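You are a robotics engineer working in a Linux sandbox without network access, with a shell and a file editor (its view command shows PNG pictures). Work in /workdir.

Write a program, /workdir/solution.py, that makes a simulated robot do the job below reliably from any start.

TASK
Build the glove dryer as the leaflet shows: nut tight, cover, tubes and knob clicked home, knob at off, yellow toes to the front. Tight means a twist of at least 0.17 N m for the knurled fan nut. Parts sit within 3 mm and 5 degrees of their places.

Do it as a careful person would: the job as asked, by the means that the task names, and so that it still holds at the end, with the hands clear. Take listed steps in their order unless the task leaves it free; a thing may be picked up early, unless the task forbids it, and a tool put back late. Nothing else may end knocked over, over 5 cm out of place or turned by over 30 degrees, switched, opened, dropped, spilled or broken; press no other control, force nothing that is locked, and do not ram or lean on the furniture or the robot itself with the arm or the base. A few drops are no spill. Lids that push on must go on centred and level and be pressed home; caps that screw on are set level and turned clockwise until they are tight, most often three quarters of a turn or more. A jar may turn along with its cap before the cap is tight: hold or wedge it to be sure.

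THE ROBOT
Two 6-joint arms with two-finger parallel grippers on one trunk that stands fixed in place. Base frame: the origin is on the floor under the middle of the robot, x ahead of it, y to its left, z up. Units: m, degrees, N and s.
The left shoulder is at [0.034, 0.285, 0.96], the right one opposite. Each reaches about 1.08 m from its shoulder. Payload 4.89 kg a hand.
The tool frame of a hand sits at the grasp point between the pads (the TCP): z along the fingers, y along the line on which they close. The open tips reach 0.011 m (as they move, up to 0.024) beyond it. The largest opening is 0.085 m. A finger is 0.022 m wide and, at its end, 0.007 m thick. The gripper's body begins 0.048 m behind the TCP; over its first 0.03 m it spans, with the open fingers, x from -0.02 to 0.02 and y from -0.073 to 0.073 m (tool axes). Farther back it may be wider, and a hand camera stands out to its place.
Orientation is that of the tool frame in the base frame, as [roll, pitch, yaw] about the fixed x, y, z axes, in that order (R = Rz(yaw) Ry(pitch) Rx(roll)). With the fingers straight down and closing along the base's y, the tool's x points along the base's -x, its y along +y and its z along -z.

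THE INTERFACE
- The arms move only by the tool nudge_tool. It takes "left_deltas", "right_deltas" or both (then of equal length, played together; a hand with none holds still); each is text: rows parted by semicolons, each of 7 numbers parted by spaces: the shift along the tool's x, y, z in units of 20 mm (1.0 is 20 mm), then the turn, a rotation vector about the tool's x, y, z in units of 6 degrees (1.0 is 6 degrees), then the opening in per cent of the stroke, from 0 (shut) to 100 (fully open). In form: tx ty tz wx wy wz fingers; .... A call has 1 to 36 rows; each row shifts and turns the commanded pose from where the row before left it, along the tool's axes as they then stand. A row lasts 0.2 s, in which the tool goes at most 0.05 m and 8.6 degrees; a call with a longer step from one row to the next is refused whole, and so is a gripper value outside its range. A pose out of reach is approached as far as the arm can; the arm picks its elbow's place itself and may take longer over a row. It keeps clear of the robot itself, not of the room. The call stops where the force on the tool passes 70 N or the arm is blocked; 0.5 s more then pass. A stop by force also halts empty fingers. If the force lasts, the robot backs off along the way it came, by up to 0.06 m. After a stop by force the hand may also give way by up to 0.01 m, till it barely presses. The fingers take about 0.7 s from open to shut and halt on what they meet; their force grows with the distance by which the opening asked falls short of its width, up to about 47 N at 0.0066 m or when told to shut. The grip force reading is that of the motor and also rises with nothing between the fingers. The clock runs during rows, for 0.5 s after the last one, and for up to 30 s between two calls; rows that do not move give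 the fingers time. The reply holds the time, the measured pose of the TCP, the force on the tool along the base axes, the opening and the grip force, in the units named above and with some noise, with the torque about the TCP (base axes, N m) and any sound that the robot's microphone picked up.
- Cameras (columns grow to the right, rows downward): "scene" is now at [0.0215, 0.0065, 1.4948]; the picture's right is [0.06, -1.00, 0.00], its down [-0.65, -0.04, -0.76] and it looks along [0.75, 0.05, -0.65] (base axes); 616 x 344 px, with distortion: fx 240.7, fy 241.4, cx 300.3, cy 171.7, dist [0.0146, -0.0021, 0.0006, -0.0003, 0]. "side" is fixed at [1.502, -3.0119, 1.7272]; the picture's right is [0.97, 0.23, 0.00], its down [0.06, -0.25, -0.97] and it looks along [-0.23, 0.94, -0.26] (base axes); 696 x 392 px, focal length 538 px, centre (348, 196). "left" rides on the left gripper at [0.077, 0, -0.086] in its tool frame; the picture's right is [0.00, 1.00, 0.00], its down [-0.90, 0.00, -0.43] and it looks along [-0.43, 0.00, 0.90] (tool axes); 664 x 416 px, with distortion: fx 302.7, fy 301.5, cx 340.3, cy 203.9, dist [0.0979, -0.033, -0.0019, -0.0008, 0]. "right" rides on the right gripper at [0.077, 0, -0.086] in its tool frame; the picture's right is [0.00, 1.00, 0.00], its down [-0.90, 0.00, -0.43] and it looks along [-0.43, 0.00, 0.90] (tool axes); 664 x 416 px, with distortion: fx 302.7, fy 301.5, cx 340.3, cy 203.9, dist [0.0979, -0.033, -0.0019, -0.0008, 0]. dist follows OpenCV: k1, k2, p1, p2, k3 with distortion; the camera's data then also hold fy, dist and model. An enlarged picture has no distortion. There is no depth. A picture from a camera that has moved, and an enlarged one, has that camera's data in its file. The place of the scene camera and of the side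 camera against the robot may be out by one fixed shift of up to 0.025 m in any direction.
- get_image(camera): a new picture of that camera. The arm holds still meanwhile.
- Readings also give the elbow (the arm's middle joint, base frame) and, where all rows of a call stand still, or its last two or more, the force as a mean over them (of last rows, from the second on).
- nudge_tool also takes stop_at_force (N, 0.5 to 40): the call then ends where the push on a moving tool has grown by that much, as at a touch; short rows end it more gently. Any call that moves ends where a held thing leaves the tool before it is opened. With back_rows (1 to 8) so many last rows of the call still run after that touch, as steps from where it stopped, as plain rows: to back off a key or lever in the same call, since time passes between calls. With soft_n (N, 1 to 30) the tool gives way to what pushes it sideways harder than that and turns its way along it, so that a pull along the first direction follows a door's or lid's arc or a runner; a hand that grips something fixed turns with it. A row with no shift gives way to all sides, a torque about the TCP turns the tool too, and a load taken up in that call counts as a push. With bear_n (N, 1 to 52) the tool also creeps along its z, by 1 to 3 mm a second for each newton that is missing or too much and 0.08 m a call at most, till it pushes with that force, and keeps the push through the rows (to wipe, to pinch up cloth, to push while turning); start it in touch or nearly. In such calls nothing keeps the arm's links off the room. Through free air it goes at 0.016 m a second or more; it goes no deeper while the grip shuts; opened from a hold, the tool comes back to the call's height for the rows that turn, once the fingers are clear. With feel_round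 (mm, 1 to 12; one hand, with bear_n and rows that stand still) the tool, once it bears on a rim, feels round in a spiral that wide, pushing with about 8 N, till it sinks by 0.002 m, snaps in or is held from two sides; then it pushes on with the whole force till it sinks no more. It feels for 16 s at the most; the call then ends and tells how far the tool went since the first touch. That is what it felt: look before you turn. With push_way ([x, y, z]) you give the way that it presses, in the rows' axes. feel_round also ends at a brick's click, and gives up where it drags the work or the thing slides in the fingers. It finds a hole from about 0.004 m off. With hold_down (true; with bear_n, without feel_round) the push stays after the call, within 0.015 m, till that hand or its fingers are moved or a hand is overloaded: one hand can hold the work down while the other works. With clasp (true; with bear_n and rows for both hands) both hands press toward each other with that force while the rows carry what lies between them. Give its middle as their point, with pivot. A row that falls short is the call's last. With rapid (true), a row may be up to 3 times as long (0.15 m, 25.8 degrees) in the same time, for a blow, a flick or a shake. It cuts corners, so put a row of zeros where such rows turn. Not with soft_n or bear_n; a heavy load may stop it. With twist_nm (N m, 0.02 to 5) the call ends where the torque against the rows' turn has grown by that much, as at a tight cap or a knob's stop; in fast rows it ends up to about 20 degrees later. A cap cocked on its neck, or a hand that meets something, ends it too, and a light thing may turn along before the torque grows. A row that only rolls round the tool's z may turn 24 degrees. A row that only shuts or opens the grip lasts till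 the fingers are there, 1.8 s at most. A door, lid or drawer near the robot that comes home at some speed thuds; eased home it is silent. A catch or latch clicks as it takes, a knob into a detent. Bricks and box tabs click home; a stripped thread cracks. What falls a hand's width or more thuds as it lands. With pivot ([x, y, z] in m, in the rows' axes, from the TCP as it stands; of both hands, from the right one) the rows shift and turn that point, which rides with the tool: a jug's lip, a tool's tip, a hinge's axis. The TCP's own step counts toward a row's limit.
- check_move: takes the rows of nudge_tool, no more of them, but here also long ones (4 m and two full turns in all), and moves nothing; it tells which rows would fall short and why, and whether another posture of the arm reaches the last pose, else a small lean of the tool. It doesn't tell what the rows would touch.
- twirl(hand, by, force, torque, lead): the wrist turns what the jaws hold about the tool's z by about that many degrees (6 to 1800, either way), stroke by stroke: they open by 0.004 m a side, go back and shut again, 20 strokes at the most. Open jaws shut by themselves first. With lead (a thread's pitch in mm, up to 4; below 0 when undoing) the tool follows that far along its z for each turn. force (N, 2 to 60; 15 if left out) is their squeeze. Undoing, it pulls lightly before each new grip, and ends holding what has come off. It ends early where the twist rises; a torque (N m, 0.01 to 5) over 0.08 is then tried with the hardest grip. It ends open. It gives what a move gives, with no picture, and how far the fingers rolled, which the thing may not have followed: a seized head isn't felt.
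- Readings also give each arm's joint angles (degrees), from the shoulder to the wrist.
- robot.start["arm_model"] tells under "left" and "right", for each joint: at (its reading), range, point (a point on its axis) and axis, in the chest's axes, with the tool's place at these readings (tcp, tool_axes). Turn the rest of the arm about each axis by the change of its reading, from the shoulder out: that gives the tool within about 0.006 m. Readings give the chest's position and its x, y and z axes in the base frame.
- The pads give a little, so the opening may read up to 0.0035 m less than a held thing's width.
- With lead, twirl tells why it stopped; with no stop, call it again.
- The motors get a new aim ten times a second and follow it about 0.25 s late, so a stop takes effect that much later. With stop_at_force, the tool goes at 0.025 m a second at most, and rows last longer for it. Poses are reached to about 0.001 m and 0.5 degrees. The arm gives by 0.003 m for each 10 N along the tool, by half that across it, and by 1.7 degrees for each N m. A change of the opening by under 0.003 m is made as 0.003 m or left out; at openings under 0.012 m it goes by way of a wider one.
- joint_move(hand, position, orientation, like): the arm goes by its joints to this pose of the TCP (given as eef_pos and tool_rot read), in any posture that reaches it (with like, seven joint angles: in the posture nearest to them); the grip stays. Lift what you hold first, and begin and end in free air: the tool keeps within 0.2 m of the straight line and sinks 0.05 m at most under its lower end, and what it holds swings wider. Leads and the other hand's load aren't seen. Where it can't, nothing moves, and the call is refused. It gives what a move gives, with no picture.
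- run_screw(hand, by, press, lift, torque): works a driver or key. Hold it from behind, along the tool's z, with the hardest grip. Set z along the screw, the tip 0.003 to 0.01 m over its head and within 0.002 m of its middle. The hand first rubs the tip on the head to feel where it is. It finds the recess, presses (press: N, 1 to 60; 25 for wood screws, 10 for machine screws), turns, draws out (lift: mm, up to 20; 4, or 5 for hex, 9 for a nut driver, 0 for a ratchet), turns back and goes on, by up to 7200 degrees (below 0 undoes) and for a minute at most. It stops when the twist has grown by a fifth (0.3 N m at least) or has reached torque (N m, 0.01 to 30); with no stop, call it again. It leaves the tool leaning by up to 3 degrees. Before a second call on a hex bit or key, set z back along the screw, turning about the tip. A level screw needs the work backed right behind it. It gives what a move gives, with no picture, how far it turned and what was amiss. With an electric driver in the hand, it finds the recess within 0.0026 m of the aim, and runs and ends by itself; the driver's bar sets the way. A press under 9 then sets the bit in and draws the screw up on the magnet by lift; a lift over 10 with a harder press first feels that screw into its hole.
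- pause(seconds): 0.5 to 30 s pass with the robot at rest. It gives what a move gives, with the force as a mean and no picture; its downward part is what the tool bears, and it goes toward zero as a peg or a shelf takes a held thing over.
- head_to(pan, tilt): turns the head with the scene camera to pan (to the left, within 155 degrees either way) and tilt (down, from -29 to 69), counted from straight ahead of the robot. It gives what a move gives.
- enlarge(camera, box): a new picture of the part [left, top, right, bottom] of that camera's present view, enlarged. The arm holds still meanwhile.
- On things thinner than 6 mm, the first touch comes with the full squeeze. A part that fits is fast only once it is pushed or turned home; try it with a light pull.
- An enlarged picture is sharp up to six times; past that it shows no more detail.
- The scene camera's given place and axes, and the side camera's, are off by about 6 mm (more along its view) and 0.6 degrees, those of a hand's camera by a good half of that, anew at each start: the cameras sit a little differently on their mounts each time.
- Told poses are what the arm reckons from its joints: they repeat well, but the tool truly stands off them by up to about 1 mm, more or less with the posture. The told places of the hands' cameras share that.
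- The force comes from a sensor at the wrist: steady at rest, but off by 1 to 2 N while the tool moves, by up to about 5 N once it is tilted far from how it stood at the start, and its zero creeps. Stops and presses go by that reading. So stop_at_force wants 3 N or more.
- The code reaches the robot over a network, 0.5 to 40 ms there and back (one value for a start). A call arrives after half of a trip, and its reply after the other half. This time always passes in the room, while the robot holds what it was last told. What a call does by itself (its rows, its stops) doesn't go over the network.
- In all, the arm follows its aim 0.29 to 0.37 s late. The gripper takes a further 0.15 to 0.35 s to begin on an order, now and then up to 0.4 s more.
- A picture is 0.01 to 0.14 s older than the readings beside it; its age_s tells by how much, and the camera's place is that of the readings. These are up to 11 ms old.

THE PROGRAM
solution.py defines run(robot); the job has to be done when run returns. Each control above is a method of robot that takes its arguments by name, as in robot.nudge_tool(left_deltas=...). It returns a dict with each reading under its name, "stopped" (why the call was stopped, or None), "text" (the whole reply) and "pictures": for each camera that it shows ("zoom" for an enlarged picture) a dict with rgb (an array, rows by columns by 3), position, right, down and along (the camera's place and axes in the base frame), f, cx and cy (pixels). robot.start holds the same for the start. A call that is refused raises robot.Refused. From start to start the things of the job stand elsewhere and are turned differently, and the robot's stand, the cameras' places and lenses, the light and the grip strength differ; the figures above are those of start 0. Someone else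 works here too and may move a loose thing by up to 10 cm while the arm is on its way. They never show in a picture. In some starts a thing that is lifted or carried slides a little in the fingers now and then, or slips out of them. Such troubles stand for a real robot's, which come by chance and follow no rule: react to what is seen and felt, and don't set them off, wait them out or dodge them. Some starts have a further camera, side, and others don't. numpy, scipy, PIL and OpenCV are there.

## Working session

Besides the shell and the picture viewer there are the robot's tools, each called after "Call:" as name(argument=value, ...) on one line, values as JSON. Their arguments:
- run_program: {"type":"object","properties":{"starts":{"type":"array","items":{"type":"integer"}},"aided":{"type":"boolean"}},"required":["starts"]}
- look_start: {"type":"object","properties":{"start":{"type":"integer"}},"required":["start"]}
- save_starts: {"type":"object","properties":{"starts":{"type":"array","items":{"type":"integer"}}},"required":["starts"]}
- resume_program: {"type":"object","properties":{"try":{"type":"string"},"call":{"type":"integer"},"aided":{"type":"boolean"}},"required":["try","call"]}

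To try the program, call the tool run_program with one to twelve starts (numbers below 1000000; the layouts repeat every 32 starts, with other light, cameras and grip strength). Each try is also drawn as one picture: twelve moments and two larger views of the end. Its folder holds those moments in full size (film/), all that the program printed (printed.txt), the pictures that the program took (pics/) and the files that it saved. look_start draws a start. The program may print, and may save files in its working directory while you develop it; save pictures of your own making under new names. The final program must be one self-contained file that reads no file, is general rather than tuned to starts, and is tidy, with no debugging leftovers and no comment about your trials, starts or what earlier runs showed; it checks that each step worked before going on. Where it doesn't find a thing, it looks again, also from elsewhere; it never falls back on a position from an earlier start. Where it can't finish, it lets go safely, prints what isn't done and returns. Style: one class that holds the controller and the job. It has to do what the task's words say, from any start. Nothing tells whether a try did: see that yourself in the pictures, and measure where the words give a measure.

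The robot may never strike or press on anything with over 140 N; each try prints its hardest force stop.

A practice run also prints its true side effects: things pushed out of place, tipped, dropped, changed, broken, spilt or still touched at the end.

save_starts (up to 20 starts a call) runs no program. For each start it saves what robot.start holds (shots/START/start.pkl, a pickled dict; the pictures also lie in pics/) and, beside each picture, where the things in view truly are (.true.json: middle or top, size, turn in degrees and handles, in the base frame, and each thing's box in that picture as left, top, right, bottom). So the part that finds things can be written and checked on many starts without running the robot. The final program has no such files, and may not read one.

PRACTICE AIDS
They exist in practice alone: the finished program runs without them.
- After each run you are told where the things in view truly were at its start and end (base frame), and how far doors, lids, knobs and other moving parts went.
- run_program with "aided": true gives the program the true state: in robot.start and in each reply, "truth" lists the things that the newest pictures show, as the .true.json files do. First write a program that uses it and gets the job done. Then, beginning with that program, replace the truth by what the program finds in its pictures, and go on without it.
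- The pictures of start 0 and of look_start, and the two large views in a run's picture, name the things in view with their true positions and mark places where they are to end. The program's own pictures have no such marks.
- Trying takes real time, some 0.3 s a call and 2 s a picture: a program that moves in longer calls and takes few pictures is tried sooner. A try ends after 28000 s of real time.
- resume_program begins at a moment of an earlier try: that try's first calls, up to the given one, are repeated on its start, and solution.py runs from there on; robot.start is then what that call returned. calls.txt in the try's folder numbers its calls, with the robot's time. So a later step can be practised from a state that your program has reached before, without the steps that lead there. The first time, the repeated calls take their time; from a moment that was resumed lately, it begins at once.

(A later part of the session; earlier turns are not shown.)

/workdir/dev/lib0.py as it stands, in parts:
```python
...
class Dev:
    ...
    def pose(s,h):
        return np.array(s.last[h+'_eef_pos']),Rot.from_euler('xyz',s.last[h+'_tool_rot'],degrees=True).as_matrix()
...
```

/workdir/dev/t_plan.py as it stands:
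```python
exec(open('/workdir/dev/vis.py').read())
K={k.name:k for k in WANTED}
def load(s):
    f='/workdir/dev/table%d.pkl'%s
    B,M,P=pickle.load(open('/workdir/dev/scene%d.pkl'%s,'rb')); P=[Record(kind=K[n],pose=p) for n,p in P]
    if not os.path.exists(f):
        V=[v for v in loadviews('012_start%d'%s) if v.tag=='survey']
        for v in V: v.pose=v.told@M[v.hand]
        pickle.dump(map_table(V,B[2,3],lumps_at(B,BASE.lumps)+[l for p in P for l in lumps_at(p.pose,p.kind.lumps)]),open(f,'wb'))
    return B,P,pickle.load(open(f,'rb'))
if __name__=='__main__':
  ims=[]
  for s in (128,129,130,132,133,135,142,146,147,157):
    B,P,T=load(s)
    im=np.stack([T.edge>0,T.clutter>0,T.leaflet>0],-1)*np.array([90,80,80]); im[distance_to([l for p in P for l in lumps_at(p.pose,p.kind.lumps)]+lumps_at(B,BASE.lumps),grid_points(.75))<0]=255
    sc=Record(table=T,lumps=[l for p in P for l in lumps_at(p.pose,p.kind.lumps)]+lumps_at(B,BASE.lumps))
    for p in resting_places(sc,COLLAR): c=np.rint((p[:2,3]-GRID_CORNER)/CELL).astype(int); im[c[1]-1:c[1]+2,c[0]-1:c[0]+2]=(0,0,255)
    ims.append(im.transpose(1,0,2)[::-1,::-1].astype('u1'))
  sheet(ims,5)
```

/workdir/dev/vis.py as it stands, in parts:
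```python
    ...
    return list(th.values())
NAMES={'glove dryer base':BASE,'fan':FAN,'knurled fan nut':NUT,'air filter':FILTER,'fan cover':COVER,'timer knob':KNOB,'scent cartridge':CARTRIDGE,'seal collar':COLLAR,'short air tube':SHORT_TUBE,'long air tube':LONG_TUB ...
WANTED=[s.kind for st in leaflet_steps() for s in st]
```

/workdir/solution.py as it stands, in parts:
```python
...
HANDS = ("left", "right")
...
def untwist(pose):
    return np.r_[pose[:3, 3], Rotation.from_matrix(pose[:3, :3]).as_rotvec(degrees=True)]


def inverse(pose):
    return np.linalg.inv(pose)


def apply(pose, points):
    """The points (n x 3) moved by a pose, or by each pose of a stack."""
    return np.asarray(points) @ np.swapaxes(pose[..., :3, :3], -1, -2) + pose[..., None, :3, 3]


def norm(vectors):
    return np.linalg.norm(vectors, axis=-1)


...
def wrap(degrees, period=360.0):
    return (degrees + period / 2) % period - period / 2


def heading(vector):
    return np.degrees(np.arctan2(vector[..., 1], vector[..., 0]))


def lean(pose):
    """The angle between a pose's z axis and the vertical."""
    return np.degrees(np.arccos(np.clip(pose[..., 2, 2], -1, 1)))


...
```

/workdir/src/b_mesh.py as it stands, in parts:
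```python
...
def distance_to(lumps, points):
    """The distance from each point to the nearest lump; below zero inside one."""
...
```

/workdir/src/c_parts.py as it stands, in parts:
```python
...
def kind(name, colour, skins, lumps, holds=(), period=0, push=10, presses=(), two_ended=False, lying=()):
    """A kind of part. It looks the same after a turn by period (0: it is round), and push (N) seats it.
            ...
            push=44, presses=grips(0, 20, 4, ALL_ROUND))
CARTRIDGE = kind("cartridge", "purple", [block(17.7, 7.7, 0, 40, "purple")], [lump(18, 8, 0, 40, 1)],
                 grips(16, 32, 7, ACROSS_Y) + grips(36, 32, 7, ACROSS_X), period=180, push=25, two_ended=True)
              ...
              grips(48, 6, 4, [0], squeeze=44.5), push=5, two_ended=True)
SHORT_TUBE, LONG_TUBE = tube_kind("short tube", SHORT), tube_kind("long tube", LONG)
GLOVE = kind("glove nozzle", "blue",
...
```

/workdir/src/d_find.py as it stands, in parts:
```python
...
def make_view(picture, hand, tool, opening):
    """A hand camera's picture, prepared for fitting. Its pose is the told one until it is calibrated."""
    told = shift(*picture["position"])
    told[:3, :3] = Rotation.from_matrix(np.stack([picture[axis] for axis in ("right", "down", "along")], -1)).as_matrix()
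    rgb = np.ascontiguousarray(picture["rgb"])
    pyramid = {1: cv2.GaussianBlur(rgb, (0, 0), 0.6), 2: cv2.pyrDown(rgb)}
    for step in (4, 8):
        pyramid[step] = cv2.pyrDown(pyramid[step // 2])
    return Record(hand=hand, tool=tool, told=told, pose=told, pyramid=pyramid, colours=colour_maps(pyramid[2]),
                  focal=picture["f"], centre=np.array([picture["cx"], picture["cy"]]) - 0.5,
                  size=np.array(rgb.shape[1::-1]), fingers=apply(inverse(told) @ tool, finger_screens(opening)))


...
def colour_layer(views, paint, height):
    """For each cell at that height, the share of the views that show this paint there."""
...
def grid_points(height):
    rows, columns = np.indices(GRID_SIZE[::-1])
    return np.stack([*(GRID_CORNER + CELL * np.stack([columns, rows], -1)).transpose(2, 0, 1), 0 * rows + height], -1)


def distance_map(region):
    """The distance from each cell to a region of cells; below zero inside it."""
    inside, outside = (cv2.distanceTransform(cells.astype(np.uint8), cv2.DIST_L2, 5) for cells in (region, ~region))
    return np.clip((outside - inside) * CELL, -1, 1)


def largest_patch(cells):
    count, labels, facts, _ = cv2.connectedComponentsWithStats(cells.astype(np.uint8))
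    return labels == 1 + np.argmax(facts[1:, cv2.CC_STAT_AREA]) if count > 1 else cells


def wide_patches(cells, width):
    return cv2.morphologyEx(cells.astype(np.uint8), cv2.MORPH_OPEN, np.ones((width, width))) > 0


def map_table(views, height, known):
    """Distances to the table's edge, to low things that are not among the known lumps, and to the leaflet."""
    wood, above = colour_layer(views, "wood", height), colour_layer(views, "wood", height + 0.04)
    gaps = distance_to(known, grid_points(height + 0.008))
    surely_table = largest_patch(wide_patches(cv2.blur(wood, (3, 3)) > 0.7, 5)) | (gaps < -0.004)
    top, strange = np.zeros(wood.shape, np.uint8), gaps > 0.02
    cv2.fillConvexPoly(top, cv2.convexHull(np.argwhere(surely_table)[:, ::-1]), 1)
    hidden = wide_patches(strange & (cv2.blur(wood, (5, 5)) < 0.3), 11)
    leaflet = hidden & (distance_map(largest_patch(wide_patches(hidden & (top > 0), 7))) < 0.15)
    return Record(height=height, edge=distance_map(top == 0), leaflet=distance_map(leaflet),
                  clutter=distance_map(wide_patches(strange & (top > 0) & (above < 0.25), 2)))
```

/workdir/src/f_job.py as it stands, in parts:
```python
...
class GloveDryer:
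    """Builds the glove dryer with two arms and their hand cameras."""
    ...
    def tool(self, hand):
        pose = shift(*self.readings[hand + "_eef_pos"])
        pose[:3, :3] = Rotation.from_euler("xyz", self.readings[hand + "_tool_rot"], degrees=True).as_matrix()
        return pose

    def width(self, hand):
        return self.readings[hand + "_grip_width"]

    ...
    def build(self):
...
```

```bash
cd /workdir && cat src/f_job.py
```

```text
# --------------------------------------------------------------------------------------
# The controller and the job
# --------------------------------------------------------------------------------------

# Stations of the left hand (x, y, yaw, tilt) for looking over the table; the right one mirrors them.
SURVEY = [(0.50, 0.14, -15, 0), (0.66, 0.14, 20, 0), (0.78, 0.14, -20, 5), (0.83, 0.16, 0, 22),
          (0.83, 0.38, -20, 18), (0.74, 0.40, 20, 0), (0.62, 0.40, -25, 0), (0.48, 0.38, 15, 0)]
SURVEY_HEIGHT = 1.12
PARKED = shift(0.42, -0.45, SURVEY_HEIGHT) @ hand_down()
THREAD_START, NUT_TORQUE = 5.4 * MM, 0.26


class Setback(Exception):
    """Something went wrong that another try may put right."""


class Lost(Setback):
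    """A thing is not where it was believed to be."""


class Stuck(Exception):
    """The job cannot be finished."""


class GloveDryer:
    """Builds the glove dryer with two arms and their hand cameras."""

    def __init__(self, robot):
        self.robot = robot
        self.readings = robot.start
        self.aim = {hand: self.tool(hand) for hand in HANDS}
        self.opening = {hand: STROKE for hand in HANDS}
        self.mounts = None
        self.clicked = self.shaken = False
        self.steps = leaflet_steps()
        self.places = [place for step in self.steps for place in step]
        self.base = self.table = self.load = None
        self.dryer = BASE.mesh
        self.parts = []
        self.surveys = 0

    # ----- The arms ------------------------------------------------------------------

    def call(self, control, **arguments):
        reply = getattr(self.robot, control)(**arguments)
        if "left_eef_pos" in reply:
            self.readings = reply
        heard = " ".join(line for line in reply["text"].splitlines() if line.startswith("heard"))
        self.clicked |= "snap" in heard or "click" in heard
        return reply

    def tool(self, hand):
        pose = shift(*self.readings[hand + "_eef_pos"])
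        pose[:3, :3] = Rotation.from_euler("xyz", self.readings[hand + "_tool_rot"], degrees=True).as_matrix()
        return pose

    def width(self, hand):
        return self.readings[hand + "_grip_width"]

    def nudge(self, rows, **options):
        """Play rows of shifts (m) and turns (degrees) for one hand or both; tells why they were stopped."""
        for hand, steps in rows.items():
            table = np.c_[np.array(steps) / ([0.02] * 3 + [6] * 3), np.full(len(steps), 100 * self.opening[hand] / STROKE)]
            options[hand + "_deltas"] = ";".join(" ".join(f"{value:.5f}" for value in row) for row in table)
        return self.call("nudge_tool", **options)["stopped"] or ""

    def rows_to(self, goals, pace):
        count = max(1, int(max(norm((goal - self.aim[hand])[:3, 3]) for hand, goal in goals.items()) / pace))
        while True:
            paths = {hand: blend(hand, self.aim[hand], goal, np.linspace(0, 1, count + 1)) for hand, goal in goals.items()}
            rows = {hand: np.array([untwist(step) for step in inverse(path[:-1]) @ path[1:]]) for hand, path in paths.items()}
            excess = max(max(norm(steps[:, :3]).max() / pace, norm(steps[:, 3:]).max() / 8.2) for steps in rows.values())
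            if excess <= 1:
                return rows
            count = max(count + 1, int(count * excess))

    def move(self, goals, pace=0.045, guard=None):
        """Move straight to the goals, by pace metres a row. With a guard (N), tells whether a touch ended it."""
        for _ in range(3):
            rows, stop = self.rows_to(goals, pace), ""
            for first in range(0, len(next(iter(rows.values()))), 36):
                stop = stop or self.nudge({hand: steps[first:first + 36] for hand, steps in rows.items()},
                                          **({"stop_at_force": guard} if guard else {}))
            misses = {hand: untwist(inverse(goal) @ self.tool(hand)) for hand, goal in goals.items()}
            astray = any(norm(miss[:3]) > 2 * MM or norm(miss[3:]) > 1.5 for miss in misses.values())
            for hand, goal in goals.items():
                self.aim[hand] = self.tool(hand) if stop or astray else goal @ twist(0.3 * misses[hand])
            if "left the tool" in stop:
                if self.load:
                    self.notice_drop()
            elif stop and not guard:
                raise Setback("the arm met something: " + stop)
            elif stop or not astray:
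                return bool(stop)
        if any(norm(miss[:3]) > 6 * MM for miss in misses.values()):
            raise Setback("the arm does not get to where it is sent")
        return False

    def notice_drop(self):
        name, self.load = self.load.kind.name, None
        raise Lost(f"the {name} slipped out of the fingers")

    def set_fingers(self, hand, opening):
        self.opening[hand] = min(opening, STROKE)
        self.nudge({hand: np.zeros((1, 6))})

    def bear(self, hand, force, rows=5, **options):
        """Press straight down with this force, wherever the tool points."""
        self.nudge({hand: np.zeros((rows, 6))}, bear_n=force, push_way=(-self.tool(hand)[2, :3]).tolist(), **options)
        self.aim[hand] = self.tool(hand)

    def scene(self, without=None, filled=()):
        """What stands on the table, leaving out one loose part and taking further places as filled."""
        lumps = lumps_at(self.base, BASE.lumps)
        for place in self.places:
            if place.filled or any(place is other for other in filled):
                lumps += lumps_at(self.base @ place.pose, place.kind.lumps)
        for part in self.parts:
            if part is not without:
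                lumps += lumps_at(part.pose, part.kind.lumps)
        return Record(table=self.table, lumps=lumps)

    def travel(self, hand, goal, guard=None):
        """Go to a pose by a route that keeps the arm and its load clear of everything known."""
        cargo = outer_points(self.load.kind, self.load.pose) if self.load else []
        route = plan_route(self.scene(), hand, self.aim[hand], goal, self.opening[hand], cargo)
        if route.room < -2 * MM:
            raise Setback("there is no free way for the arm")
        for pose in route.vias:
            if not np.allclose(pose, self.aim[hand], atol=2 * MM) and not np.allclose(pose, goal):
                self.move({hand: pose})
        if self.move({hand: goal}, guard=guard):
            raise Setback("the hand met something on its way")

    def park(self, hand):
        parked = as_right_arm(hand, PARKED)
        if norm((self.aim[hand] - parked)[:3, 3]) > 0.1:
            self.travel(hand, parked)

    def make_way_for(self, hand):
        self.park(HANDS[1 - HANDS.index(hand)])

    # ----- Looking -------------------------------------------------------------------

    def look(self, hand, box=(0, 0, 1, 1)):
        """A view through a hand's camera, free of distortion; box is in shares of the whole picture."""
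        size = self.robot.start["pictures"][hand]["rgb"].shape[1::-1]
        reply = self.call("enlarge", camera=hand, box=np.rint(np.tile(size, 2) * box).astype(int).tolist())
        view = make_view(reply["pictures"]["zoom"], hand, self.tool(hand), self.width(hand))
        if self.mounts:
            view.pose = view.told @ self.mounts[hand]
        return view

    def sweep(self):
        """Views of the whole table. Each sweep takes them from somewhat other places than the last."""
        aside, swing = [(0, 0), (0.04, 14), (-0.03, -14)][self.surveys % 3]
        self.surveys += 1
        views = []
        for x, y, yaw, tilt in SURVEY:
            station = raised("left", shift(x, y + aside, SURVEY_HEIGHT) @ hand_down(yaw + swing, tilt), 0)
            self.move({"left": station, "right": as_right_arm("left", station)})
            views += [self.look(hand, box) for hand in HANDS for box in ((0, 0, 0.6, 0.6), (0.4, 0, 1, 0.6))]
        return views

    def survey(self):
        """Find the base, every part that is not yet built in, and the free room on the table."""
        if self.table:
            for hand in HANDS:
                self.park(hand)
        self.opening = {hand: STROKE for hand in HANDS}
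        wanted = [place.kind for place in self.places if not place.filled]
        for _ in range(3):
            views = self.sweep()
            base = self.refit_base(views) or find_base(views, self.dryer)
            if base:
                self.base = base.pose
                self.take_stock(views, wanted)
                if len(self.parts) == len(wanted):
                    return
        if self.base is None:
            raise Stuck("the dryer's base is nowhere to be seen")

    def take_stock(self, views, wanted):
        if not self.mounts:
            self.table = map_table(views, self.base[2, 3], lumps_at(self.base, BASE.lumps))
            close_views = [view for hand in HANDS for view in self.view_base(hand)]
            self.base, self.mounts = calibrate(close_views + best_views(views, BASE.mesh, self.base, 8), self.base)
            for view in views:
                view.pose = view.told @ self.mounts[view.hand]
        self.parts = find_parts(views, wanted, self.dryer, self.base)
        self.table = map_table(views, self.base[2, 3], self.scene().lumps)

    def view_base(self, hand):
        """Views of the base from well above the parts, with the camera turned several ways."""
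        self.make_way_for(hand)
        middle = self.base[:3, 3] + [0, 0, 0.07]
        ahead = heading(middle - as_right_arm(hand, shift(*ARM_ROOT))[:3, 3])
        views = []
        for swing, steepest, roll in ((0, 10, -60), (-30, 30, 0), (25, 48, 20), (0, 10, 70)):
            for tilt in range(steepest, 70, 5):
                camera = shift(*middle) @ hand_down(ahead + swing, tilt) @ turn("z", 90 + roll) @ shift(0, 0, -0.33)
                pose = camera @ turn("x", -14) @ inverse(CAMERA_MOUNT)
                if (pose[2, 3] > self.base[2, 3] + 0.21 and solve_arm(hand, pose)[1]
                        and not plan_route(self.scene(), hand, self.aim[hand], pose, STROKE, []).vias):
                    self.move({hand: pose})
                    views.append(self.look(hand, (0.22, 0.02, 0.81, 0.61)))
                    break
        return views

    def refit_base(self, views, hiding=()):
        """The base near where it is believed to be, or None if the views do not show it there."""
        if self.base is None:
            return None
        views = best_views(views, BASE.mesh, self.base, 8) if len(views) > 1 else views
        for spread, steps in (([2, 2, 0, 0, 0, 0.5], (2, 1, 1)), ([15, 15, 0, 0, 0, 4], (8, 8, 4, 4, 2, 1))):
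            result = locate(self.dryer, self.base, views, spread, steps, hiding, count=500)
            if result.support > 0.33 and result.seen > 30:
                return result
        return None

    def look_at_part(self, hand, part):
        """Correct a loose part's pose from close by."""
        mesh, views, hiding = part.kind.mesh, [self.look(hand)], [(self.dryer, self.base)]
        tipped = 3 if part.pose[2, 3] > self.base[2, 3] + 0.05 else 0
        yaw = 3 if part.kind.period or lean(part.pose) > 45 else 0
        result = locate(mesh, part.pose, views, [3, 3, 0.4 + tipped, tipped, tipped, yaw], (2, 2, 1, 1), hiding, count=200)
        if result.score < 0.3:
            raise Lost(f"the {part.kind.name} is not where it was seen")
        part.pose = result.pose

    # ----- Handling one part -----------------------------------------------------------

    def pick(self, move):
        hand, grip, part = move.hand, move.grip, move.part
        self.make_way_for(hand)
        part.pose = move.start
        back = standoff(part.kind, grip)
        self.opening[hand] = min(grip.width + PLAY, STROKE)
        self.travel(hand, part.pose @ grip.pose @ shift(0, 0, -back))
        self.look_at_part(hand, part)
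        if np.isinf(grip_costs(self.scene(part), hand, part.kind, [grip], part.pose[None], 0.01, True)[0]).all():
            raise Setback(f"the {part.kind.name} lies otherwise than it seemed")
        goal = part.pose @ grip.pose
        self.move({hand: goal @ shift(0, 0, 0.012 - back)})
        if self.move({hand: goal}, 5 * MM, guard=6) and norm((self.tool(hand) - goal)[:3, 3]) > 2.5 * MM:
            raise Lost(f"the fingers met something at the {part.kind.name}")
        self.set_fingers(hand, grip.squeeze)
        if not -5 * MM < self.width(hand) - grip.width < 3 * MM:
            self.set_fingers(hand, grip.width + PLAY)
            raise Lost(f"the fingers did not close on the {part.kind.name} as they should")
        self.parts = [other for other in self.parts if other is not part]
        self.load = Record(kind=part.kind, hand=hand, grip=grip, pose=inverse(self.tool(hand)) @ part.pose)
        lift = 0.035 if part.pose[2, 3] > self.base[2, 3] + 0.05 else 0.014
        self.move({hand: raised(hand, goal, goal[2, 3] + lift)}, 7 * MM)

    def bring_over(self, hand, end, height):
        """Carry the load to that height over the pose end, and see there how it sits in the fingers."""
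        load = self.load
        goal = end @ inverse(load.pose)
        self.travel(hand, raised(hand, goal, goal[2, 3] + height))
        view = self.look(hand)
        result = find_in_hand(load.kind, view.tool @ load.pose, view)
        if result.score < 0.2:
            raise Setback(f"the {load.kind.name} is not seen in the fingers")
        load.pose = inverse(view.tool) @ result.pose
        return view

    def tool_for(self, hand, end, lift):
        """The tool's pose that puts the load, as it now sits in the fingers, at the pose end or a like one."""
        grip = Record(pose=inverse(self.load.pose), width=self.load.grip.width)
        for as_it_is in (True, False):
            costs, alike = grip_costs(self.scene(), hand, self.load.kind, [grip], end[None], lift, as_it_is)
            if np.isfinite(costs).all():
                return alike[0, 0] @ grip.pose
        raise Setback(f"the {self.load.kind.name} sits awkwardly in the fingers")

    def let_go(self, hand):
        """Open the fingers and draw back. Returns the part as it is left."""
        load, self.load = self.load, None
        part = Record(kind=load.kind, pose=self.tool(hand) @ load.pose)
        self.set_fingers(hand, load.grip.width + PLAY)
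        self.aim[hand] = self.tool(hand)
        self.move({hand: self.aim[hand] @ shift(0, 0, -standoff(load.kind, load.grip))}, 0.012)
        return part

    def set_down(self, hand, end):
        """Stand the load on the table, to take it anew from there."""
        self.bring_over(hand, end, 0.04)
        goal = self.tool_for(hand, end, 0.008)
        self.travel(hand, shift(0, 0, 0.008) @ goal, guard=6)
        self.move({hand: shift(0, 0, -0.003) @ goal}, 1.2 * MM, guard=3.5)
        part = self.let_go(hand)
        part.pose[2, 3] = end[2, 3]
        self.parts.append(Record(kind=part.kind, pose=shift(*part.pose[:3, 3]) @ level(part.pose)))

    def install(self, hand, place, end):
        """Put the load in its place, seat it, and check that it sits there."""
        part_kind, end = place.kind, inverse(self.base) @ end
        view = self.bring_over(hand, self.base @ end, place.travel + 0.035)
        base = self.refit_base([view], [(part_kind.mesh, view.tool @ self.load.pose)])
        if not base:
            raise Lost("the base is not where it was")
        self.base = base.pose
        goal = self.tool_for(hand, self.base @ end, place.travel + 0.005)
        self.travel(hand, shift(0, 0, place.travel + 0.005) @ goal, guard=6)
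        self.clicked = False
        if part_kind is NUT:
            self.insert(hand, shift(0, 0, THREAD_START) @ goal, place.travel - THREAD_START)
            self.tighten(hand, goal)
        else:
            self.insert(hand, goal, place.travel)
        self.let_go(hand)
        if part_kind.presses and not self.clicked:
            self.press_home(hand, place)
        self.check(hand, place)

    def insert(self, hand, goal, travel):
        """Lower the load to the goal, feeling for the way in where it catches, and push it home."""
        def short_by():
            return self.tool(hand)[2, 3] - goal[2, 3]

        part_kind = self.load.kind
        self.move({hand: shift(0, 0, -1 * MM) @ goal}, 1.5 * MM, guard=4)
        for _ in range(2):
            rubs = part_kind is CARTRIDGE and short_by() < travel - 2.5 * MM
            if 3 * MM < short_by() < travel + 4 * MM and not rubs:
                self.bear(hand, 10, 3, feel_round=4)
        if short_by() > (travel - 2.5 * MM if part_kind is CARTRIDGE or part_kind.presses else 3 * MM):
            self.move({hand: shift(0, 0, travel + 0.008) @ goal if short_by() < travel else shift(0, 0, 0.008) @ self.aim[hand]}, 5 * MM)
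            raise Setback(f"the {part_kind.name} does not go in")
        for force in sorted({min(force, part_kind.push) for force in (15, 26, 37, 44)}):
            if not self.clicked:
                self.bear(hand, force)

    def tighten(self, hand, goal):
        """Run the nut down its thread until it resists with more than the twist asked for."""
        for _ in range(5):
            reply = self.call("twirl", hand=hand, by=900, force=20, torque=NUT_TORQUE, lead=1.0)
            self.aim[hand], self.opening[hand] = self.tool(hand), self.width(hand)
            if "rose to the torque" in (reply["stopped"] or ""):
                return
        raise Stuck("the fan nut does not get tight")

    def press_home(self, hand, place):
        """Press on a part's top with the finger tips until it clicks."""
        presses, pose = place.kind.presses, self.base @ place.pose
        costs, alike = grip_costs(self.scene(), hand, place.kind, presses, pose[None], 0.015)
        best = np.argmin(costs[0])
        if np.isfinite(costs[0, best]):
            goal = alike[0, best] @ presses[best].pose
            scene_part = Record(kind=place.kind, pose=pose)
            self.parts.append(scene_part)
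            try:
                self.set_fingers(hand, presses[best].width)
                self.travel(hand, shift(0, 0, 0.014) @ goal)
            finally:
                self.parts.pop()
            self.move({hand: shift(0, 0, -4 * MM) @ goal}, 2 * MM, guard=4)
            for force in (20, 32, 42, 51):
                if not self.clicked:
                    self.bear(hand, force)
            self.move({hand: shift(0, 0, 0.008) @ self.aim[hand]}, 4 * MM)
            self.opening[hand] = 0.05
            self.move({hand: self.aim[hand] @ shift(0, 0, -0.04)}, 0.012)

    def check(self, hand, place):
        """Count a place as filled if its part is seen to sit there; else the part is loose again."""
        part_kind, views, hiding = place.kind, [self.look(hand)], [(self.dryer, self.base)]
        found = find_at_place(place, self.base, views, hiding, np.arange(0, place.travel + 0.004, 0.006))
        if found.score < 0.25:
            raise Lost(f"the {part_kind.name} is not seen at its place")
        if found.off > 2.6 * MM or found.turned > 4.2 or (part_kind.presses and not self.clicked):
            self.parts.append(Record(kind=part_kind, pose=found.pose))
            raise Setback(f"the {part_kind.name} does not sit right")
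        place.filled = True
        self.dryer = solid(self.dryer.skin, moved(place.pose, part_kind.mesh.skin))

    # ----- The job ---------------------------------------------------------------------

    def most_hemmed_in(self, places):
        """Of the open places, the one that would be hardest to get at once the others are filled."""
        def loss(place):
            now, later = (site_options(self.scene(filled=filled), place, self.base)[0].min()
                          for filled in ([], [other for other in places if other is not place]))
            return min(later, 50) - 0.9 * min(now, 50)

        return max(places, key=loss) if len(places) > 1 else places[0]

    def rescue_move(self, places):
        """A move that fetches a part which would be hard to reach once these places are filled, or None."""
        for part in self.parts:
            if norm((part.pose - self.base)[:2, 3]) < 0.35:
                now, later = (options(self.scene(part, filled), part.kind, part.pose[None])[0].min()
                              for filled in ([], places))
                if later > now + 4:
                    place = next(place for place in self.places if place.kind is part.kind and not place.filled)
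                    move = plan_move(self.scene(part), part, place, self.base, by_way_of_table=True)
                    if np.isfinite(move.cost):
                        return move
        return None

    def next_move(self, step):
        places = [place for place in step if not place.filled]
        place = self.most_hemmed_in(places)
        moves = [plan_move(self.scene(part), part, place, self.base) for part in self.parts if part.kind is place.kind]
        if not moves:
            raise Lost(f"no {place.kind.name} is in sight")
        best = min(moves, key=lambda move: move.cost)
        if np.isinf(best.cost):
            raise Lost(f"no {place.kind.name} can be brought to its place")
        return best.place and self.rescue_move([place]) or best

    def carry_out(self, move):
        self.pick(move)
        if move.place:
            self.install(move.hand, move.place, move.end)
        else:
            self.set_down(move.hand, move.end)

    def free_hands(self):
        """After a setback: stand the load on the table, or draw an empty hand back from what it is near."""
        if not self.load:
            for hand in HANDS:
                if self.aim[hand][2, 3] < SURVEY_HEIGHT - 0.06:
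                    self.move({hand: self.aim[hand] @ shift(0, 0, -0.05)}, 0.012)
            return
        load, hand = self.load, self.load.hand
        grip = Record(pose=inverse(load.pose), width=load.grip.width)
        spots = resting_places(self.scene(), load.kind)
        costs, alike = grip_costs(self.scene(), hand, load.kind, [grip], spots, 0.015)
        self.set_down(hand, alike[np.argmin(costs), 0])

    def do_step(self, step):
        lost = False
        for _ in range(6 + 4 * len(step)):
            try:
                if self.load or self.shaken:
                    self.shaken = False
                    self.free_hands()
                if lost:
                    self.survey()
                    lost = False
                self.carry_out(self.next_move(step))
            except Setback as setback:
                print("trying again:", setback)
                self.shaken, lost = True, lost or isinstance(setback, Lost)
            if all(place.filled for place in step):
                return
        raise Stuck("too many tries have failed")

    def build(self):
        try:
            self.survey()
            for step in self.steps:
                self.do_step(step)
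            for hand in HANDS:
                self.park(hand)
            print("the glove dryer is built")
        except (Stuck, Setback, self.robot.Refused) as reason:
            print(f"stopped, as {reason}; not built in:", ", ".join(place.kind.name for place in self.places if not place.filled))


def run(robot):
    GloveDryer(robot).build()
```

View /workdir/start0/pics/000_scene.png

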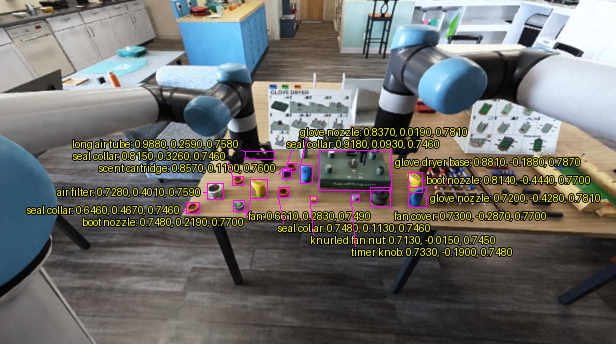

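```bash
cd /workdir && ls runs | tr '\n' ' '; ls runs/012_start128; cat dev/e8.py; cat dev/lib1.py; ls shots/0 shots/0/pics
```

```text
003_start1 004_start0 005_start0 006_start0 007_start0 008_start0 008_start2 008_start29 008_start6 009_start0 010_start2 010_start34 010_start66 010_start98 011_start2 011_start34 011_start66 011_start98 012_start128 012_start129 012_start130 012_start132 012_start133 012_start135 012_start142 012_start146 012_start147 012_start157 calls.txt
film
film.png
log.txt
pics
printed.txt
solution.py
views.pkl
def run(robot):
    d=Dev(robot)
    ST=[(0.50,0.14,-15,0),(0.66,0.14,20,0),(0.78,0.14,-20,5),(0.83,0.16,0,22),(0.83,0.38,-20,18),(0.74,0.40,20,0),(0.62,0.40,-25,0),(0.48,0.38,15,0)]
    for x,y,yaw,tilt in ST:
        d.go(left=shift(x,y,1.12)@hand_down(yaw,tilt),right=shift(x,-y,1.12)@hand_down(-yaw,tilt))
        for h in HANDS:
            for b in ((0,0,400,250),(264,0,664,250)): d.box(h,b,'survey')
    B=np.array(thing(robot,'glove dryer base')['centre'])+[0,0,0.025]
    for h,o,sg in (('right','left',1),('left','right',-1)):
        d.go(**{o:shift(0.48,0.42*sg,1.12)@hand_down()},opts=dict(rapid=True))
        az0=heading(B-[0.06,-0.42*sg,0])
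        for daz,els,roll,dist in ((0,range(80,20,-5),-60,0.33),(-30,range(60,20,-5),0,0.33),(25,range(42,20,-5),20,0.33),(0,range(80,20,-5),70,0.3)):
            for el in els:
                T=sight(B,az0+daz,el,roll,dist,14)
                if solve_arm(h,blend(h,d.cmd[h],T,np.linspace(0,1,20)))[1].all() and T[2,3]>0.95: break
            else:
                print('no view'); continue
            d.go(**{h:T},opts=dict(rapid=True)); d.zoom(h,B,1.7,'base')
    d.save()
import time, os, pickle, builtins
def print(*a):
    with open('log.txt','a') as f: builtins.print(*a,file=f)
_al=unit(np.array([-0.43,0,0.90]))
MOUNT=np.eye(4); MOUNT[:3,:3]=np.stack([[0,1,0],np.cross(_al,[0,1,0]),_al],-1); MOUNT[:3,3]=[0.077,0,-0.086]
def tip(w): return 0.011+np.sqrt(0.0575**2-(w/2-0.0055)**2)-0.044
def sight(target,az,el,roll,dist,up=10):
    return shift(*target)@hand_down(az,90-el)@turn('z',90+roll)@shift(0,0,-dist)@turn('x',-up)@inverse(MOUNT)
class Dev:
    def __init__(s,robot):
        s.r=robot; s.last=robot.start; s.grip={'left':100,'right':100}; s.views=[]
        s.cmd={h:s.pose(h) for h in HANDS}; s.t0=time.time()
    def pose(s,h):
        T=shift(*s.last[h+'_eef_pos']); T[:3,:3]=Rotation.from_euler('xyz',s.last[h+'_tool_rot'],degrees=True).as_matrix(); return T
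    def call(s,name,**k):
        t=time.time(); r=getattr(s.r,name)(**k)
        if 'left_eef_pos' in r: s.last=r
        s.dt=time.time()-t
        return r
    def path(s,h,T,v,w,n=None):
        for m in ([n] if n else range(1,200)):
            P=blend(h,s.cmd[h],T,np.linspace(0,1,m+1))
            rows=[untwist(inverse(a)@b) for a,b in zip(P,P[1:])]
            if n and not solve_arm(h,P[1:])[1].all(): raise RuntimeError('reach %s'%solve_arm(h,P)[0].round())
            if n or (max(norm(r[:3]) for r in rows)<=v and max(norm(r[3:]) for r in rows)<=w): return rows
    def text(s,h,rows):
        return ';'.join(' '.join('%.5f'%x for x in list(r[:3]/0.02)+list(r[3:]/6)+[s.grip[h]]) for r in rows)
    def go(s,v=0.048,w=8.4,quiet=False,opts={},**goal):
        if opts.get('rapid'): v*=3; w*=3
        n=max(len(s.path(h,T,v,w)) for h,T in goal.items())
        rows={h:s.path(h,T,v,w,n) for h,T in goal.items()}
        t=s.last['t']
        for i in range(0,n,36):
            r=s.call('nudge_tool',**{h+'_deltas':s.text(h,rows[h][i:i+36]) for h in goal},**opts)
            if r['stopped']: break
        for h,T in goal.items():
            e=untwist(inverse(T)@s.pose(h)); s.cmd[h]=s.pose(h) if r['stopped'] or norm(e[:3])>0.002 else T@twist(e*(0.25 if norm(np.array(r[h+'_contact_force']))<3 else 0))
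            if not quiet or r['stopped']: print('go',h,T[:3,3].round(4),'n',n,'err',(e[:3]*1000).round(1),e[3:].round(2),'t %.1f +%.1f real %.1f'%(r['t'],r['t']-t,s.dt),r['stopped'],'q4',s.last[h+'_joint angles'][3],'F',s.last[h+'_contact_force'])
        return r
    def fingers(s,h,w,n=1):
        s.grip[h]=float(np.clip(w/0.085*100,0,100)); t=s.last['t']
        r=s.call('nudge_tool',**{h+'_deltas':s.text(h,[np.zeros(6)]*n)})
        print('fingers',h,round(w,4),r[h+'_grip_width'],r[h+'_grasp_force'],'+%.1f'%(r['t']-t),'F',r[h+'_contact_force'],r['stopped'])
        return r
    def box(s,h,box,tag=''):
        r=s.call('enlarge',camera=h,box=[int(round(b)) for b in box]); p=dict(r['pictures']['zoom'])
        p.update(hand=h,tag=tag,tool=s.pose(h),width=s.last[h+'_grip_width'],box=box,truth=r.get('truth')); s.views.append(p); return p
    def zoom(s,h,point,k,tag=''):
        x,y,z=apply(inverse(s.pose(h)@MOUNT),[point])[0]; W,H=664,416
        u=np.clip(340.3+302.7*x/z,W/2/k,W-W/2/k); v=np.clip(203.9+301.5*y/z,H/2/k,H-H/2/k)
        return s.box(h,(u-W/2/k,v-H/2/k,u+W/2/k,v+H/2/k),tag)
    def save(s):
        pickle.dump(s.views,open('views.pkl','wb')); print('real total %.0f sim %.0f'%(time.time()-s.t0,s.last['t']))
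def thing(robot,name,k=0):
    return [t for t in robot.start['truth'] if t['name']==name][k]
shots/0:
pics
start.pkl

shots/0/pics:
000_left.json
000_left.png
000_left.true.json
000_right.json
000_right.png
000_right.true.json
000_scene.json
000_scene.png
000_scene.true.json
000_side.json
000_side.png
000_side.true.json
```

```bash
cd /workdir && python3 - <<'E'
import re
s=open('src/d_find.py').read()
i=s.index('def map_table')
s=s[:i]+'''def hull_of(cells):
    return cv2.fillConvexPoly(np.zeros(cells.shape, np.uint8), cv2.convexHull(np.argwhere(cells)[:, ::-1]), 1) > 0


def map_table(views, height, known):
    """Distances to the table's edge, to low things that are not among the known lumps, and to the leaflet."""
    wood, above = colour_layer(views, "wood", height), colour_layer(views, "wood", height + 0.04)
    gaps = distance_to(known, grid_points(height + 0.008))
    surely_top, maybe_top = (hull_of(largest_patch(wide_patches(cv2.blur(wood, (3, 3)) > share, 5)) | (gaps < -0.004))
                             for share in (0.7, 0.45))
    strange = gaps > 0.02
    hidden = wide_patches(strange & (cv2.blur(wood, (5, 5)) < 0.3), 11)
    leaflet = hidden & (distance_map(largest_patch(wide_patches(hidden & maybe_top, 7))) < 0.15)
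    return Record(height=height, edge=distance_map(~surely_top), leaflet=distance_map(leaflet),
                  clutter=distance_map(wide_patches(strange & maybe_top & (above < 0.25), 2)))
'''
open('src/d_find.py','w').write(s)
E
rm dev/table*.pkl; python3 dev/t_plan.py
```

```text
(no output)
```

View /tmp/a.png

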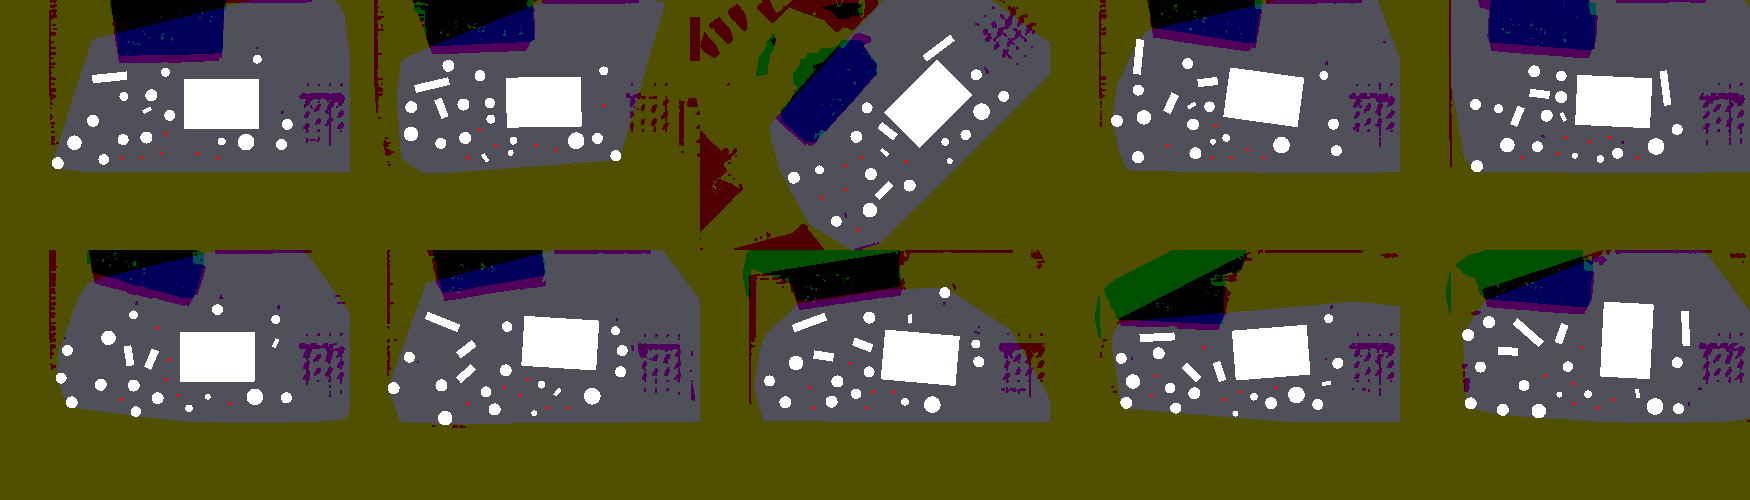

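```bash
cd /workdir && df -h . | tail -1; du -sh runs; cat > dev/hook.py <<'E'


# ===== development hook (not part of the final program) =====
import builtins, os, pickle, time, traceback
np.set_printoptions(suppress=True,linewidth=200,precision=4)
_log=open('log.txt','a',buffering=1); os.makedirs('v',exist_ok=True)
_S=Record(n=0,calls=0,job=None,truth=None,depth=0,last=None)
def log(*a): builtins.print('  '*_S.depth+' '.join(str(x) for x in a),file=_log)
def print(*a): log('PRINT',*a); builtins.print('t=%.0f'%(_S.job.readings['t'] if _S.job else 0),*a)
_NAMES={'glove dryer base':'base','knurled fan nut':'fan nut','air filter':'filter','fan cover':'cover','timer knob':'knob','scent cartridge':'cartridge','seal collar':'collar','short air tube':'short tube','long air tube':'long tube'}
def _vs(kind,pose):
    if not _S.truth: return ''
    c=apply(pose,[kind.mesh.centre])[0]; m=[t for t in _S.truth if _NAMES.get(t['name'],t['name'])==kind.name and 'centre' in t]
    if not m: return 'truth-'
    t=min(m,key=lambda t:norm(c-t['centre'])); d=(c-t['centre'])*1e3
    return 'truth-' if norm(d)>70 else 'est-true %s yaw %.1f'%(d.round(1),wrap(heading(pose[:3,0])-t.get('yaw',0),kind.period or 1e-3))
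def _fmt(x):
    if isinstance(x,np.ndarray) and x.shape==(4,4): return '<%.4f %.4f %.4f l%.0f h%.0f>'%(*x[:3,3],lean(x),heading(x[:3,0]))
    if isinstance(x,Record):
        if hasattr(x,'grip') and hasattr(x,'end'): return 'MOVE(%s %s %s tool%s w%.0f -> %s tool%s cost %.1f %s)'%(x.part.kind.name,x.hand,_fmt(x.start),_fmt(x.start@x.grip.pose),x.grip.width*1e3,_fmt(x.end),_fmt(x.end@x.grip.pose),x.cost,'site' if x.place else 'table')
        if hasattr(x,'support'): return 'fit(sup %.2f match %.2f seen %d vals %s%s)'%(x.support,getattr(x,'match',0),x.seen,(x.values[:6]*[1e3,1e3,1e3,1,1,1]).round(1),' off %.1f turned %.1f'%(x.off*1e3,x.turned) if hasattr(x,'off') else '')
        if hasattr(x,'kind'): return '[%s %s]'%(x.kind.name,_fmt(x.pose))
        if hasattr(x,'pyramid'): return 'view%d'%x.n
        if hasattr(x,'vias'): return 'route(room %.0f cost %.2f %s)'%(x.room*1e3,x.cost,' '.join(map(_fmt,x.vias)))
        return getattr(x,'name','R')
    if isinstance(x,(list,tuple)): return '[%s]'%' '.join(map(_fmt,x)) if len(x)<4 else '[%d]'%len(x)
    if isinstance(x,float): return '%.4g'%x
    return '.' if isinstance(x,np.ndarray) else str(x)
_make_view=make_view
def make_view(picture,hand,tool,opening):
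    v=_make_view(picture,hand,tool,opening); v.n=_S.n; _S.n+=1; j=_S.job
    p={k:picture[k] for k in ('position','right','down','along','f','cx','cy')}
    p.update(jpg=cv2.imencode('.jpg',np.ascontiguousarray(picture['rgb']),[cv2.IMWRITE_JPEG_QUALITY,97,cv2.IMWRITE_JPEG_SAMPLING_FACTOR,cv2.IMWRITE_JPEG_SAMPLING_FACTOR_444])[1],hand=hand,tool=tool,width=opening,truth=_S.truth,mounts=j.mounts,base=j.base,filled=[p.filled for p in j.places],
             load=j.load and (j.load.kind.name,j.load.pose),parts=[(q.kind.name,q.pose) for q in j.parts])
    pickle.dump(p,open('v/%03d.pkl'%v.n,'wb')); return v
_call=GloveDryer.call
def call(self,control,**k):
    t=self.readings['t']; _S.calls+=1
    try: r=_call(self,control,**k)
    except Exception as e: log('#%d'%_S.calls,control,'RAISED',repr(e)[:300]); raise
    if r.get('truth'): _S.truth=r['truth']
    if control=='enlarge': return r
    hs=[h for h in HANDS if h+'_deltas' in k or k.get('hand')==h]; o={a:b for a,b in k.items() if not a.endswith('deltas') and a not in('hand','push_way')}
    heard=[l for l in r['text'].splitlines() if l.startswith('heard')]
    log('#%d t%.0f+%.1f'%(_S.calls,r['t'],r['t']-t),'' if control=='nudge_tool' else control,' '.join('%s%s %s w%.1f/%.1f F%s'%(h[0].upper(),k.get(h+'_deltas','').count(';')+1,_fmt(self.tool(h)),self.width(h)*1e3,self.opening[h]*1e3,np.round(r[h+'_contact_force']).astype(int)) for h in hs),o or '',('STOP '+r['stopped'][:150]) if r['stopped'] else '',*heard)
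    return r
GloveDryer.call=call
def _wrap(owner,name,enter=True,skip=0):
    f=getattr(owner,name,None) if owner else globals().get(name)
    if not f: return
    def g(*a,**k):
        d=name+'('+', '.join(map(_fmt,a[skip:]))+')'; t=time.process_time()
        if enter: log(d); _S.depth+=1
        try: r=f(*a,**k)
        except Exception as e:
            if enter: _S.depth-=1
            raise
        if enter: _S.depth-=1
        dt=time.process_time()-t
        if not enter: log(d,'=',_fmt(r),'cpu %.1f'%dt if dt>1 else '')
        if name=='look_at_part': log('  now',_fmt(a[2]),_vs(a[2].kind,a[2].pose))
        if name=='find_in_hand': log('  ',_fmt(r.pose),'moved',(untwist(inverse(a[1])@r.pose)*[1e3,1e3,1e3,1,1,1]).round(1),_vs(a[0],r.pose))
        if name=='find_at_place': log('  ',_fmt(r.pose),_vs(a[0].kind,r.pose))
        if name=='refit_base' and r: log('  ',_fmt(r.pose),_vs(BASE,r.pose))
        if name=='take_stock':
            j=a[0]; log('base',_fmt(j.base),_vs(BASE,j.base),'parts',len(j.parts)); [log('  ',_fmt(p),'%.2f'%getattr(p,'score',0),_vs(p.kind,p.pose)) for p in j.parts]
        if name=='next_move':
            j=a[0]; pickle.dump(dict(base=j.base,table=j.table if _S.last is not j.table else None,filled=[p.filled for p in j.places],parts=[(q.kind.name,q.pose) for q in j.parts]),open('v/state%04d.pkl'%_S.calls,'wb')); _S.last=j.table
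        return r
    if owner: setattr(owner,name,g)
    else: globals()[name]=g
for _n in 'survey take_stock park pick bring_over let_go set_down install insert tighten press_home check free_hands look_at_part inspect turn_in_place push_aside'.split(): _wrap(GloveDryer,_n,True,1)
for _n in 'next_move refit_base'.split(): _wrap(GloveDryer,_n,False,1)
_wrap(None,'find_in_hand',False,9); _wrap(None,'find_at_place',False,9); _wrap(None,'plan_route',False,9)
_locate=locate
def locate(*a,**k):
    import sys
    r=_locate(*a,**k)
    if sys._getframe(1).f_code.co_name in('look_at_part','refit_base'): log('locate',_fmt(a[2]),_fmt(r))
    return r
def run(robot):
    j=_S.job=GloveDryer(robot); _S.truth=robot.start.get('truth'); t=time.time()
    try: j.build()
    except Exception: log(traceback.format_exc()); builtins.print(traceback.format_exc()[-600:])
    import resource
    print('calls %d views %d cpu %.0f real %.0f MB %.0f'%(_S.calls,_S.n,time.process_time(),time.time()-t,resource.getrusage(0).ru_maxrss/1024))
E
cat > dev/mk.sh <<'E'
#!/bin/bash
# mk.sh       -> solution.py with the logging hook;   mk.sh final -> the plain program
cd /workdir; if [ "$1" = final ]; then cat src/[a-f]_*.py > solution.py; else cat src/[a-f]_*.py dev/hook.py $1 > solution.py; fi
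python3 -m py_compile solution.py && wc -l solution.py
E
dev/mk.sh; grep -n "Refused" -r runs/*/solution.py dev/lib0.py | head -3
```

```text
/dev/vda        252G  2.5G   79G   4% /
909M	runs
1572 solution.py
```

Call:
run_program(starts=[128,129], aided=true)

```text
start 128: the program ran to its end; ended at 1351 s after 1527 calls; force stops 0; side effects: none; picture: runs/013_start128/film.png
truly, at the start (base frame, m): glove dryer base middle [0.881, -0.188, 0.787], turned -90.0 degrees; fan middle [0.661, 0.283, 0.749], turned -28.0 degrees; air filter middle [0.728, 0.401, 0.759], turned 95.0 degrees; scent cartridge middle [0.857, 0.11, 0.76], turned -65.0 degrees; seal collar middle [0.646, 0.467, 0.746], turned -117.0 degrees; boot nozzle middle [0.748, 0.219, 0.77], turned 150.0 degrees; seal collar middle [0.918, 0.093, 0.746], turned 14.0 degrees; boot nozzle middle [0.814, -0.444, 0.77], turned 122.0 degrees; seal collar middle [0.748, 0.113, 0.746], turned 139.0 degrees; glove nozzle middle [0.837, 0.019, 0.781], turned 79.0 degrees; seal collar middle [0.815, 0.326, 0.746], turned -125.0 degrees; glove nozzle middle [0.72, -0.428, 0.781], turned -69.0 degrees; knurled fan nut middle [0.713, -0.015, 0.745], turned 147.0 degrees; fan cover middle [0.73, -0.287, 0.77], turned -179.0 degrees; timer knob middle [0.733, -0.19, 0.748], turned -44.0 degrees; long air tube middle [0.988, 0.259, 0.758], turned -174.0 degrees
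truly, at the end (base frame, m): glove dryer base middle [0.88, -0.188, 0.787], turned -90.0 degrees; fan middle [0.881, -0.188, 0.814], turned -71.0 degrees; air filter middle [0.881, -0.188, 0.82], turned 33.0 degrees; scent cartridge middle [0.953, -0.187, 0.821], turned -90.0 degrees; seal collar middle [0.646, 0.467, 0.746], turned -117.0 degrees; boot nozzle middle [0.748, 0.219, 0.77], turned 150.0 degrees; seal collar middle [0.918, 0.093, 0.746], turned 14.0 degrees; boot nozzle middle [0.814, -0.444, 0.77], turned 122.0 degrees; seal collar middle [0.748, 0.113, 0.746], turned 139.0 degrees; glove nozzle middle [0.837, 0.019, 0.781], turned 79.0 degrees; seal collar middle [0.815, 0.326, 0.746], turned -125.0 degrees; glove nozzle middle [0.72, -0.428, 0.781], turned -69.0 degrees; knurled fan nut middle [0.88, -0.188, 0.828], turned 125.0 degrees; fan cover middle [0.88, -0.188, 0.832], turned -174.0 degrees; timer knob middle [0.742, -0.328, 0.748], turned -3.0 degrees; long air tube middle [0.988, 0.259, 0.758], turned -174.0 degrees
t=340 trying again: the cover does not sit right
t=399 trying again: the cartridge does not sit right
t=439 trying again: the knob slipped out of the fingers
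t=527 trying again: the knob is not where it was seen
t=604 trying again: no knob is in sight
t=689 trying again: no knob is in sight
t=770 trying again: no knob is in sight
t=847 trying again: no knob is in sight
t=928 trying again: no knob is in sight
t=1028 trying again: the knob is not where it was seen
t=1106 trying again: no knob is in sight
t=1189 trying again: no knob is in sight
t=1272 trying again: no knob is in sight
t=1351 trying again: no knob is in sight
t=1351 stopped, as too many tries have failed; not built in: knob, collar, collar, collar, collar, short tube, short tube, long tube, long tube, glove nozzle, glove nozzle, boot nozzle, boot nozzle
t=1351 calls 1527 views 1120 cpu 419 real 2573 MB 235

start 129: the program ran to its end; ended at 1021 s after 1024 calls; force stops 0; side effects: none; picture: runs/013_start129/film.png
truly, at the start (base frame, m): glove dryer base middle [0.89, -0.078, 0.787], turned -89.0 degrees; fan middle [0.887, 0.138, 0.749], turned -4.0 degrees; air filter middle [0.763, 0.453, 0.759], turned 170.0 degrees; scent cartridge middle [0.667, 0.157, 0.76], turned 35.0 degrees; seal collar middle [0.881, 0.244, 0.746], turned -80.0 degrees; boot nozzle middle [0.712, 0.327, 0.77], turned -62.0 degrees; seal collar middle [0.871, 0.452, 0.746], turned -74.0 degrees; boot nozzle middle [0.759, -0.291, 0.77], turned 94.0 degrees; seal collar middle [0.747, 0.236, 0.746], turned -28.0 degrees; glove nozzle middle [0.996, 0.177, 0.781], turned 113.0 degrees; seal collar middle [1.035, 0.303, 0.746], turned -140.0 degrees; glove nozzle middle [0.675, -0.366, 0.781], turned 109.0 degrees; knurled fan nut middle [0.688, 0.055, 0.745], turned -165.0 degrees; fan cover middle [0.736, -0.207, 0.77], turned -178.0 degrees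; timer knob middle [0.736, 0.044, 0.748], turned -90.0 degrees; long air tube middle [0.959, 0.369, 0.758], turned -167.0 degrees
truly, at the end (base frame, m): glove dryer base middle [0.889, -0.078, 0.787], turned -89.0 degrees; fan middle [0.89, -0.078, 0.814], turned 85.0 degrees; air filter middle [0.889, -0.078, 0.82], turned 101.0 degrees; scent cartridge middle [0.667, 0.157, 0.76], turned 35.0 degrees; seal collar middle [0.881, 0.244, 0.746], turned -80.0 degrees; boot nozzle middle [0.712, 0.327, 0.77], turned -62.0 degrees; seal collar middle [0.871, 0.452, 0.746], turned -74.0 degrees; boot nozzle middle [0.759, -0.291, 0.77], turned 94.0 degrees; seal collar middle [0.747, 0.236, 0.746], turned -28.0 degrees; glove nozzle middle [0.996, 0.177, 0.781], turned 113.0 degrees; seal collar middle [1.035, 0.303, 0.746], turned -140.0 degrees; glove nozzle middle [0.675, -0.366, 0.781], turned 109.0 degrees; knurled fan nut middle [0.889, -0.078, 0.828], turned 171.0 degrees; fan cover middle [0.889, -0.078, 0.832], turned -169.0 degrees; timer knob middle [0.736, 0.044, 0.748], turned -90.0 degrees; long air tube middle [0.959, 0.369, 0.758], turned -167.0 degrees
t=94 trying again: the fan does not sit right
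t=382 trying again: the cover does not sit right
t=443 trying again: the arm does not get to where it is sent
t=446 trying again: no cover is in sight
t=518 trying again: no cover is in sight
t=601 trying again: no cover is in sight
t=687 trying again: no cover is in sight
t=766 trying again: no cover is in sight
t=844 trying again: no cover is in sight
t=934 trying again: no cover is in sight
t=1020 trying again: no cover is in sight
t=1020 stopped, as too many tries have failed; not built in: cover, knob, cartridge, collar, collar, collar, collar, short tube, short tube, long tube, long tube, glove nozzle, glove nozzle, boot nozzle, boot nozzle
t=1020 calls 1024 views 729 cpu 279 real 1922 MB 234
```

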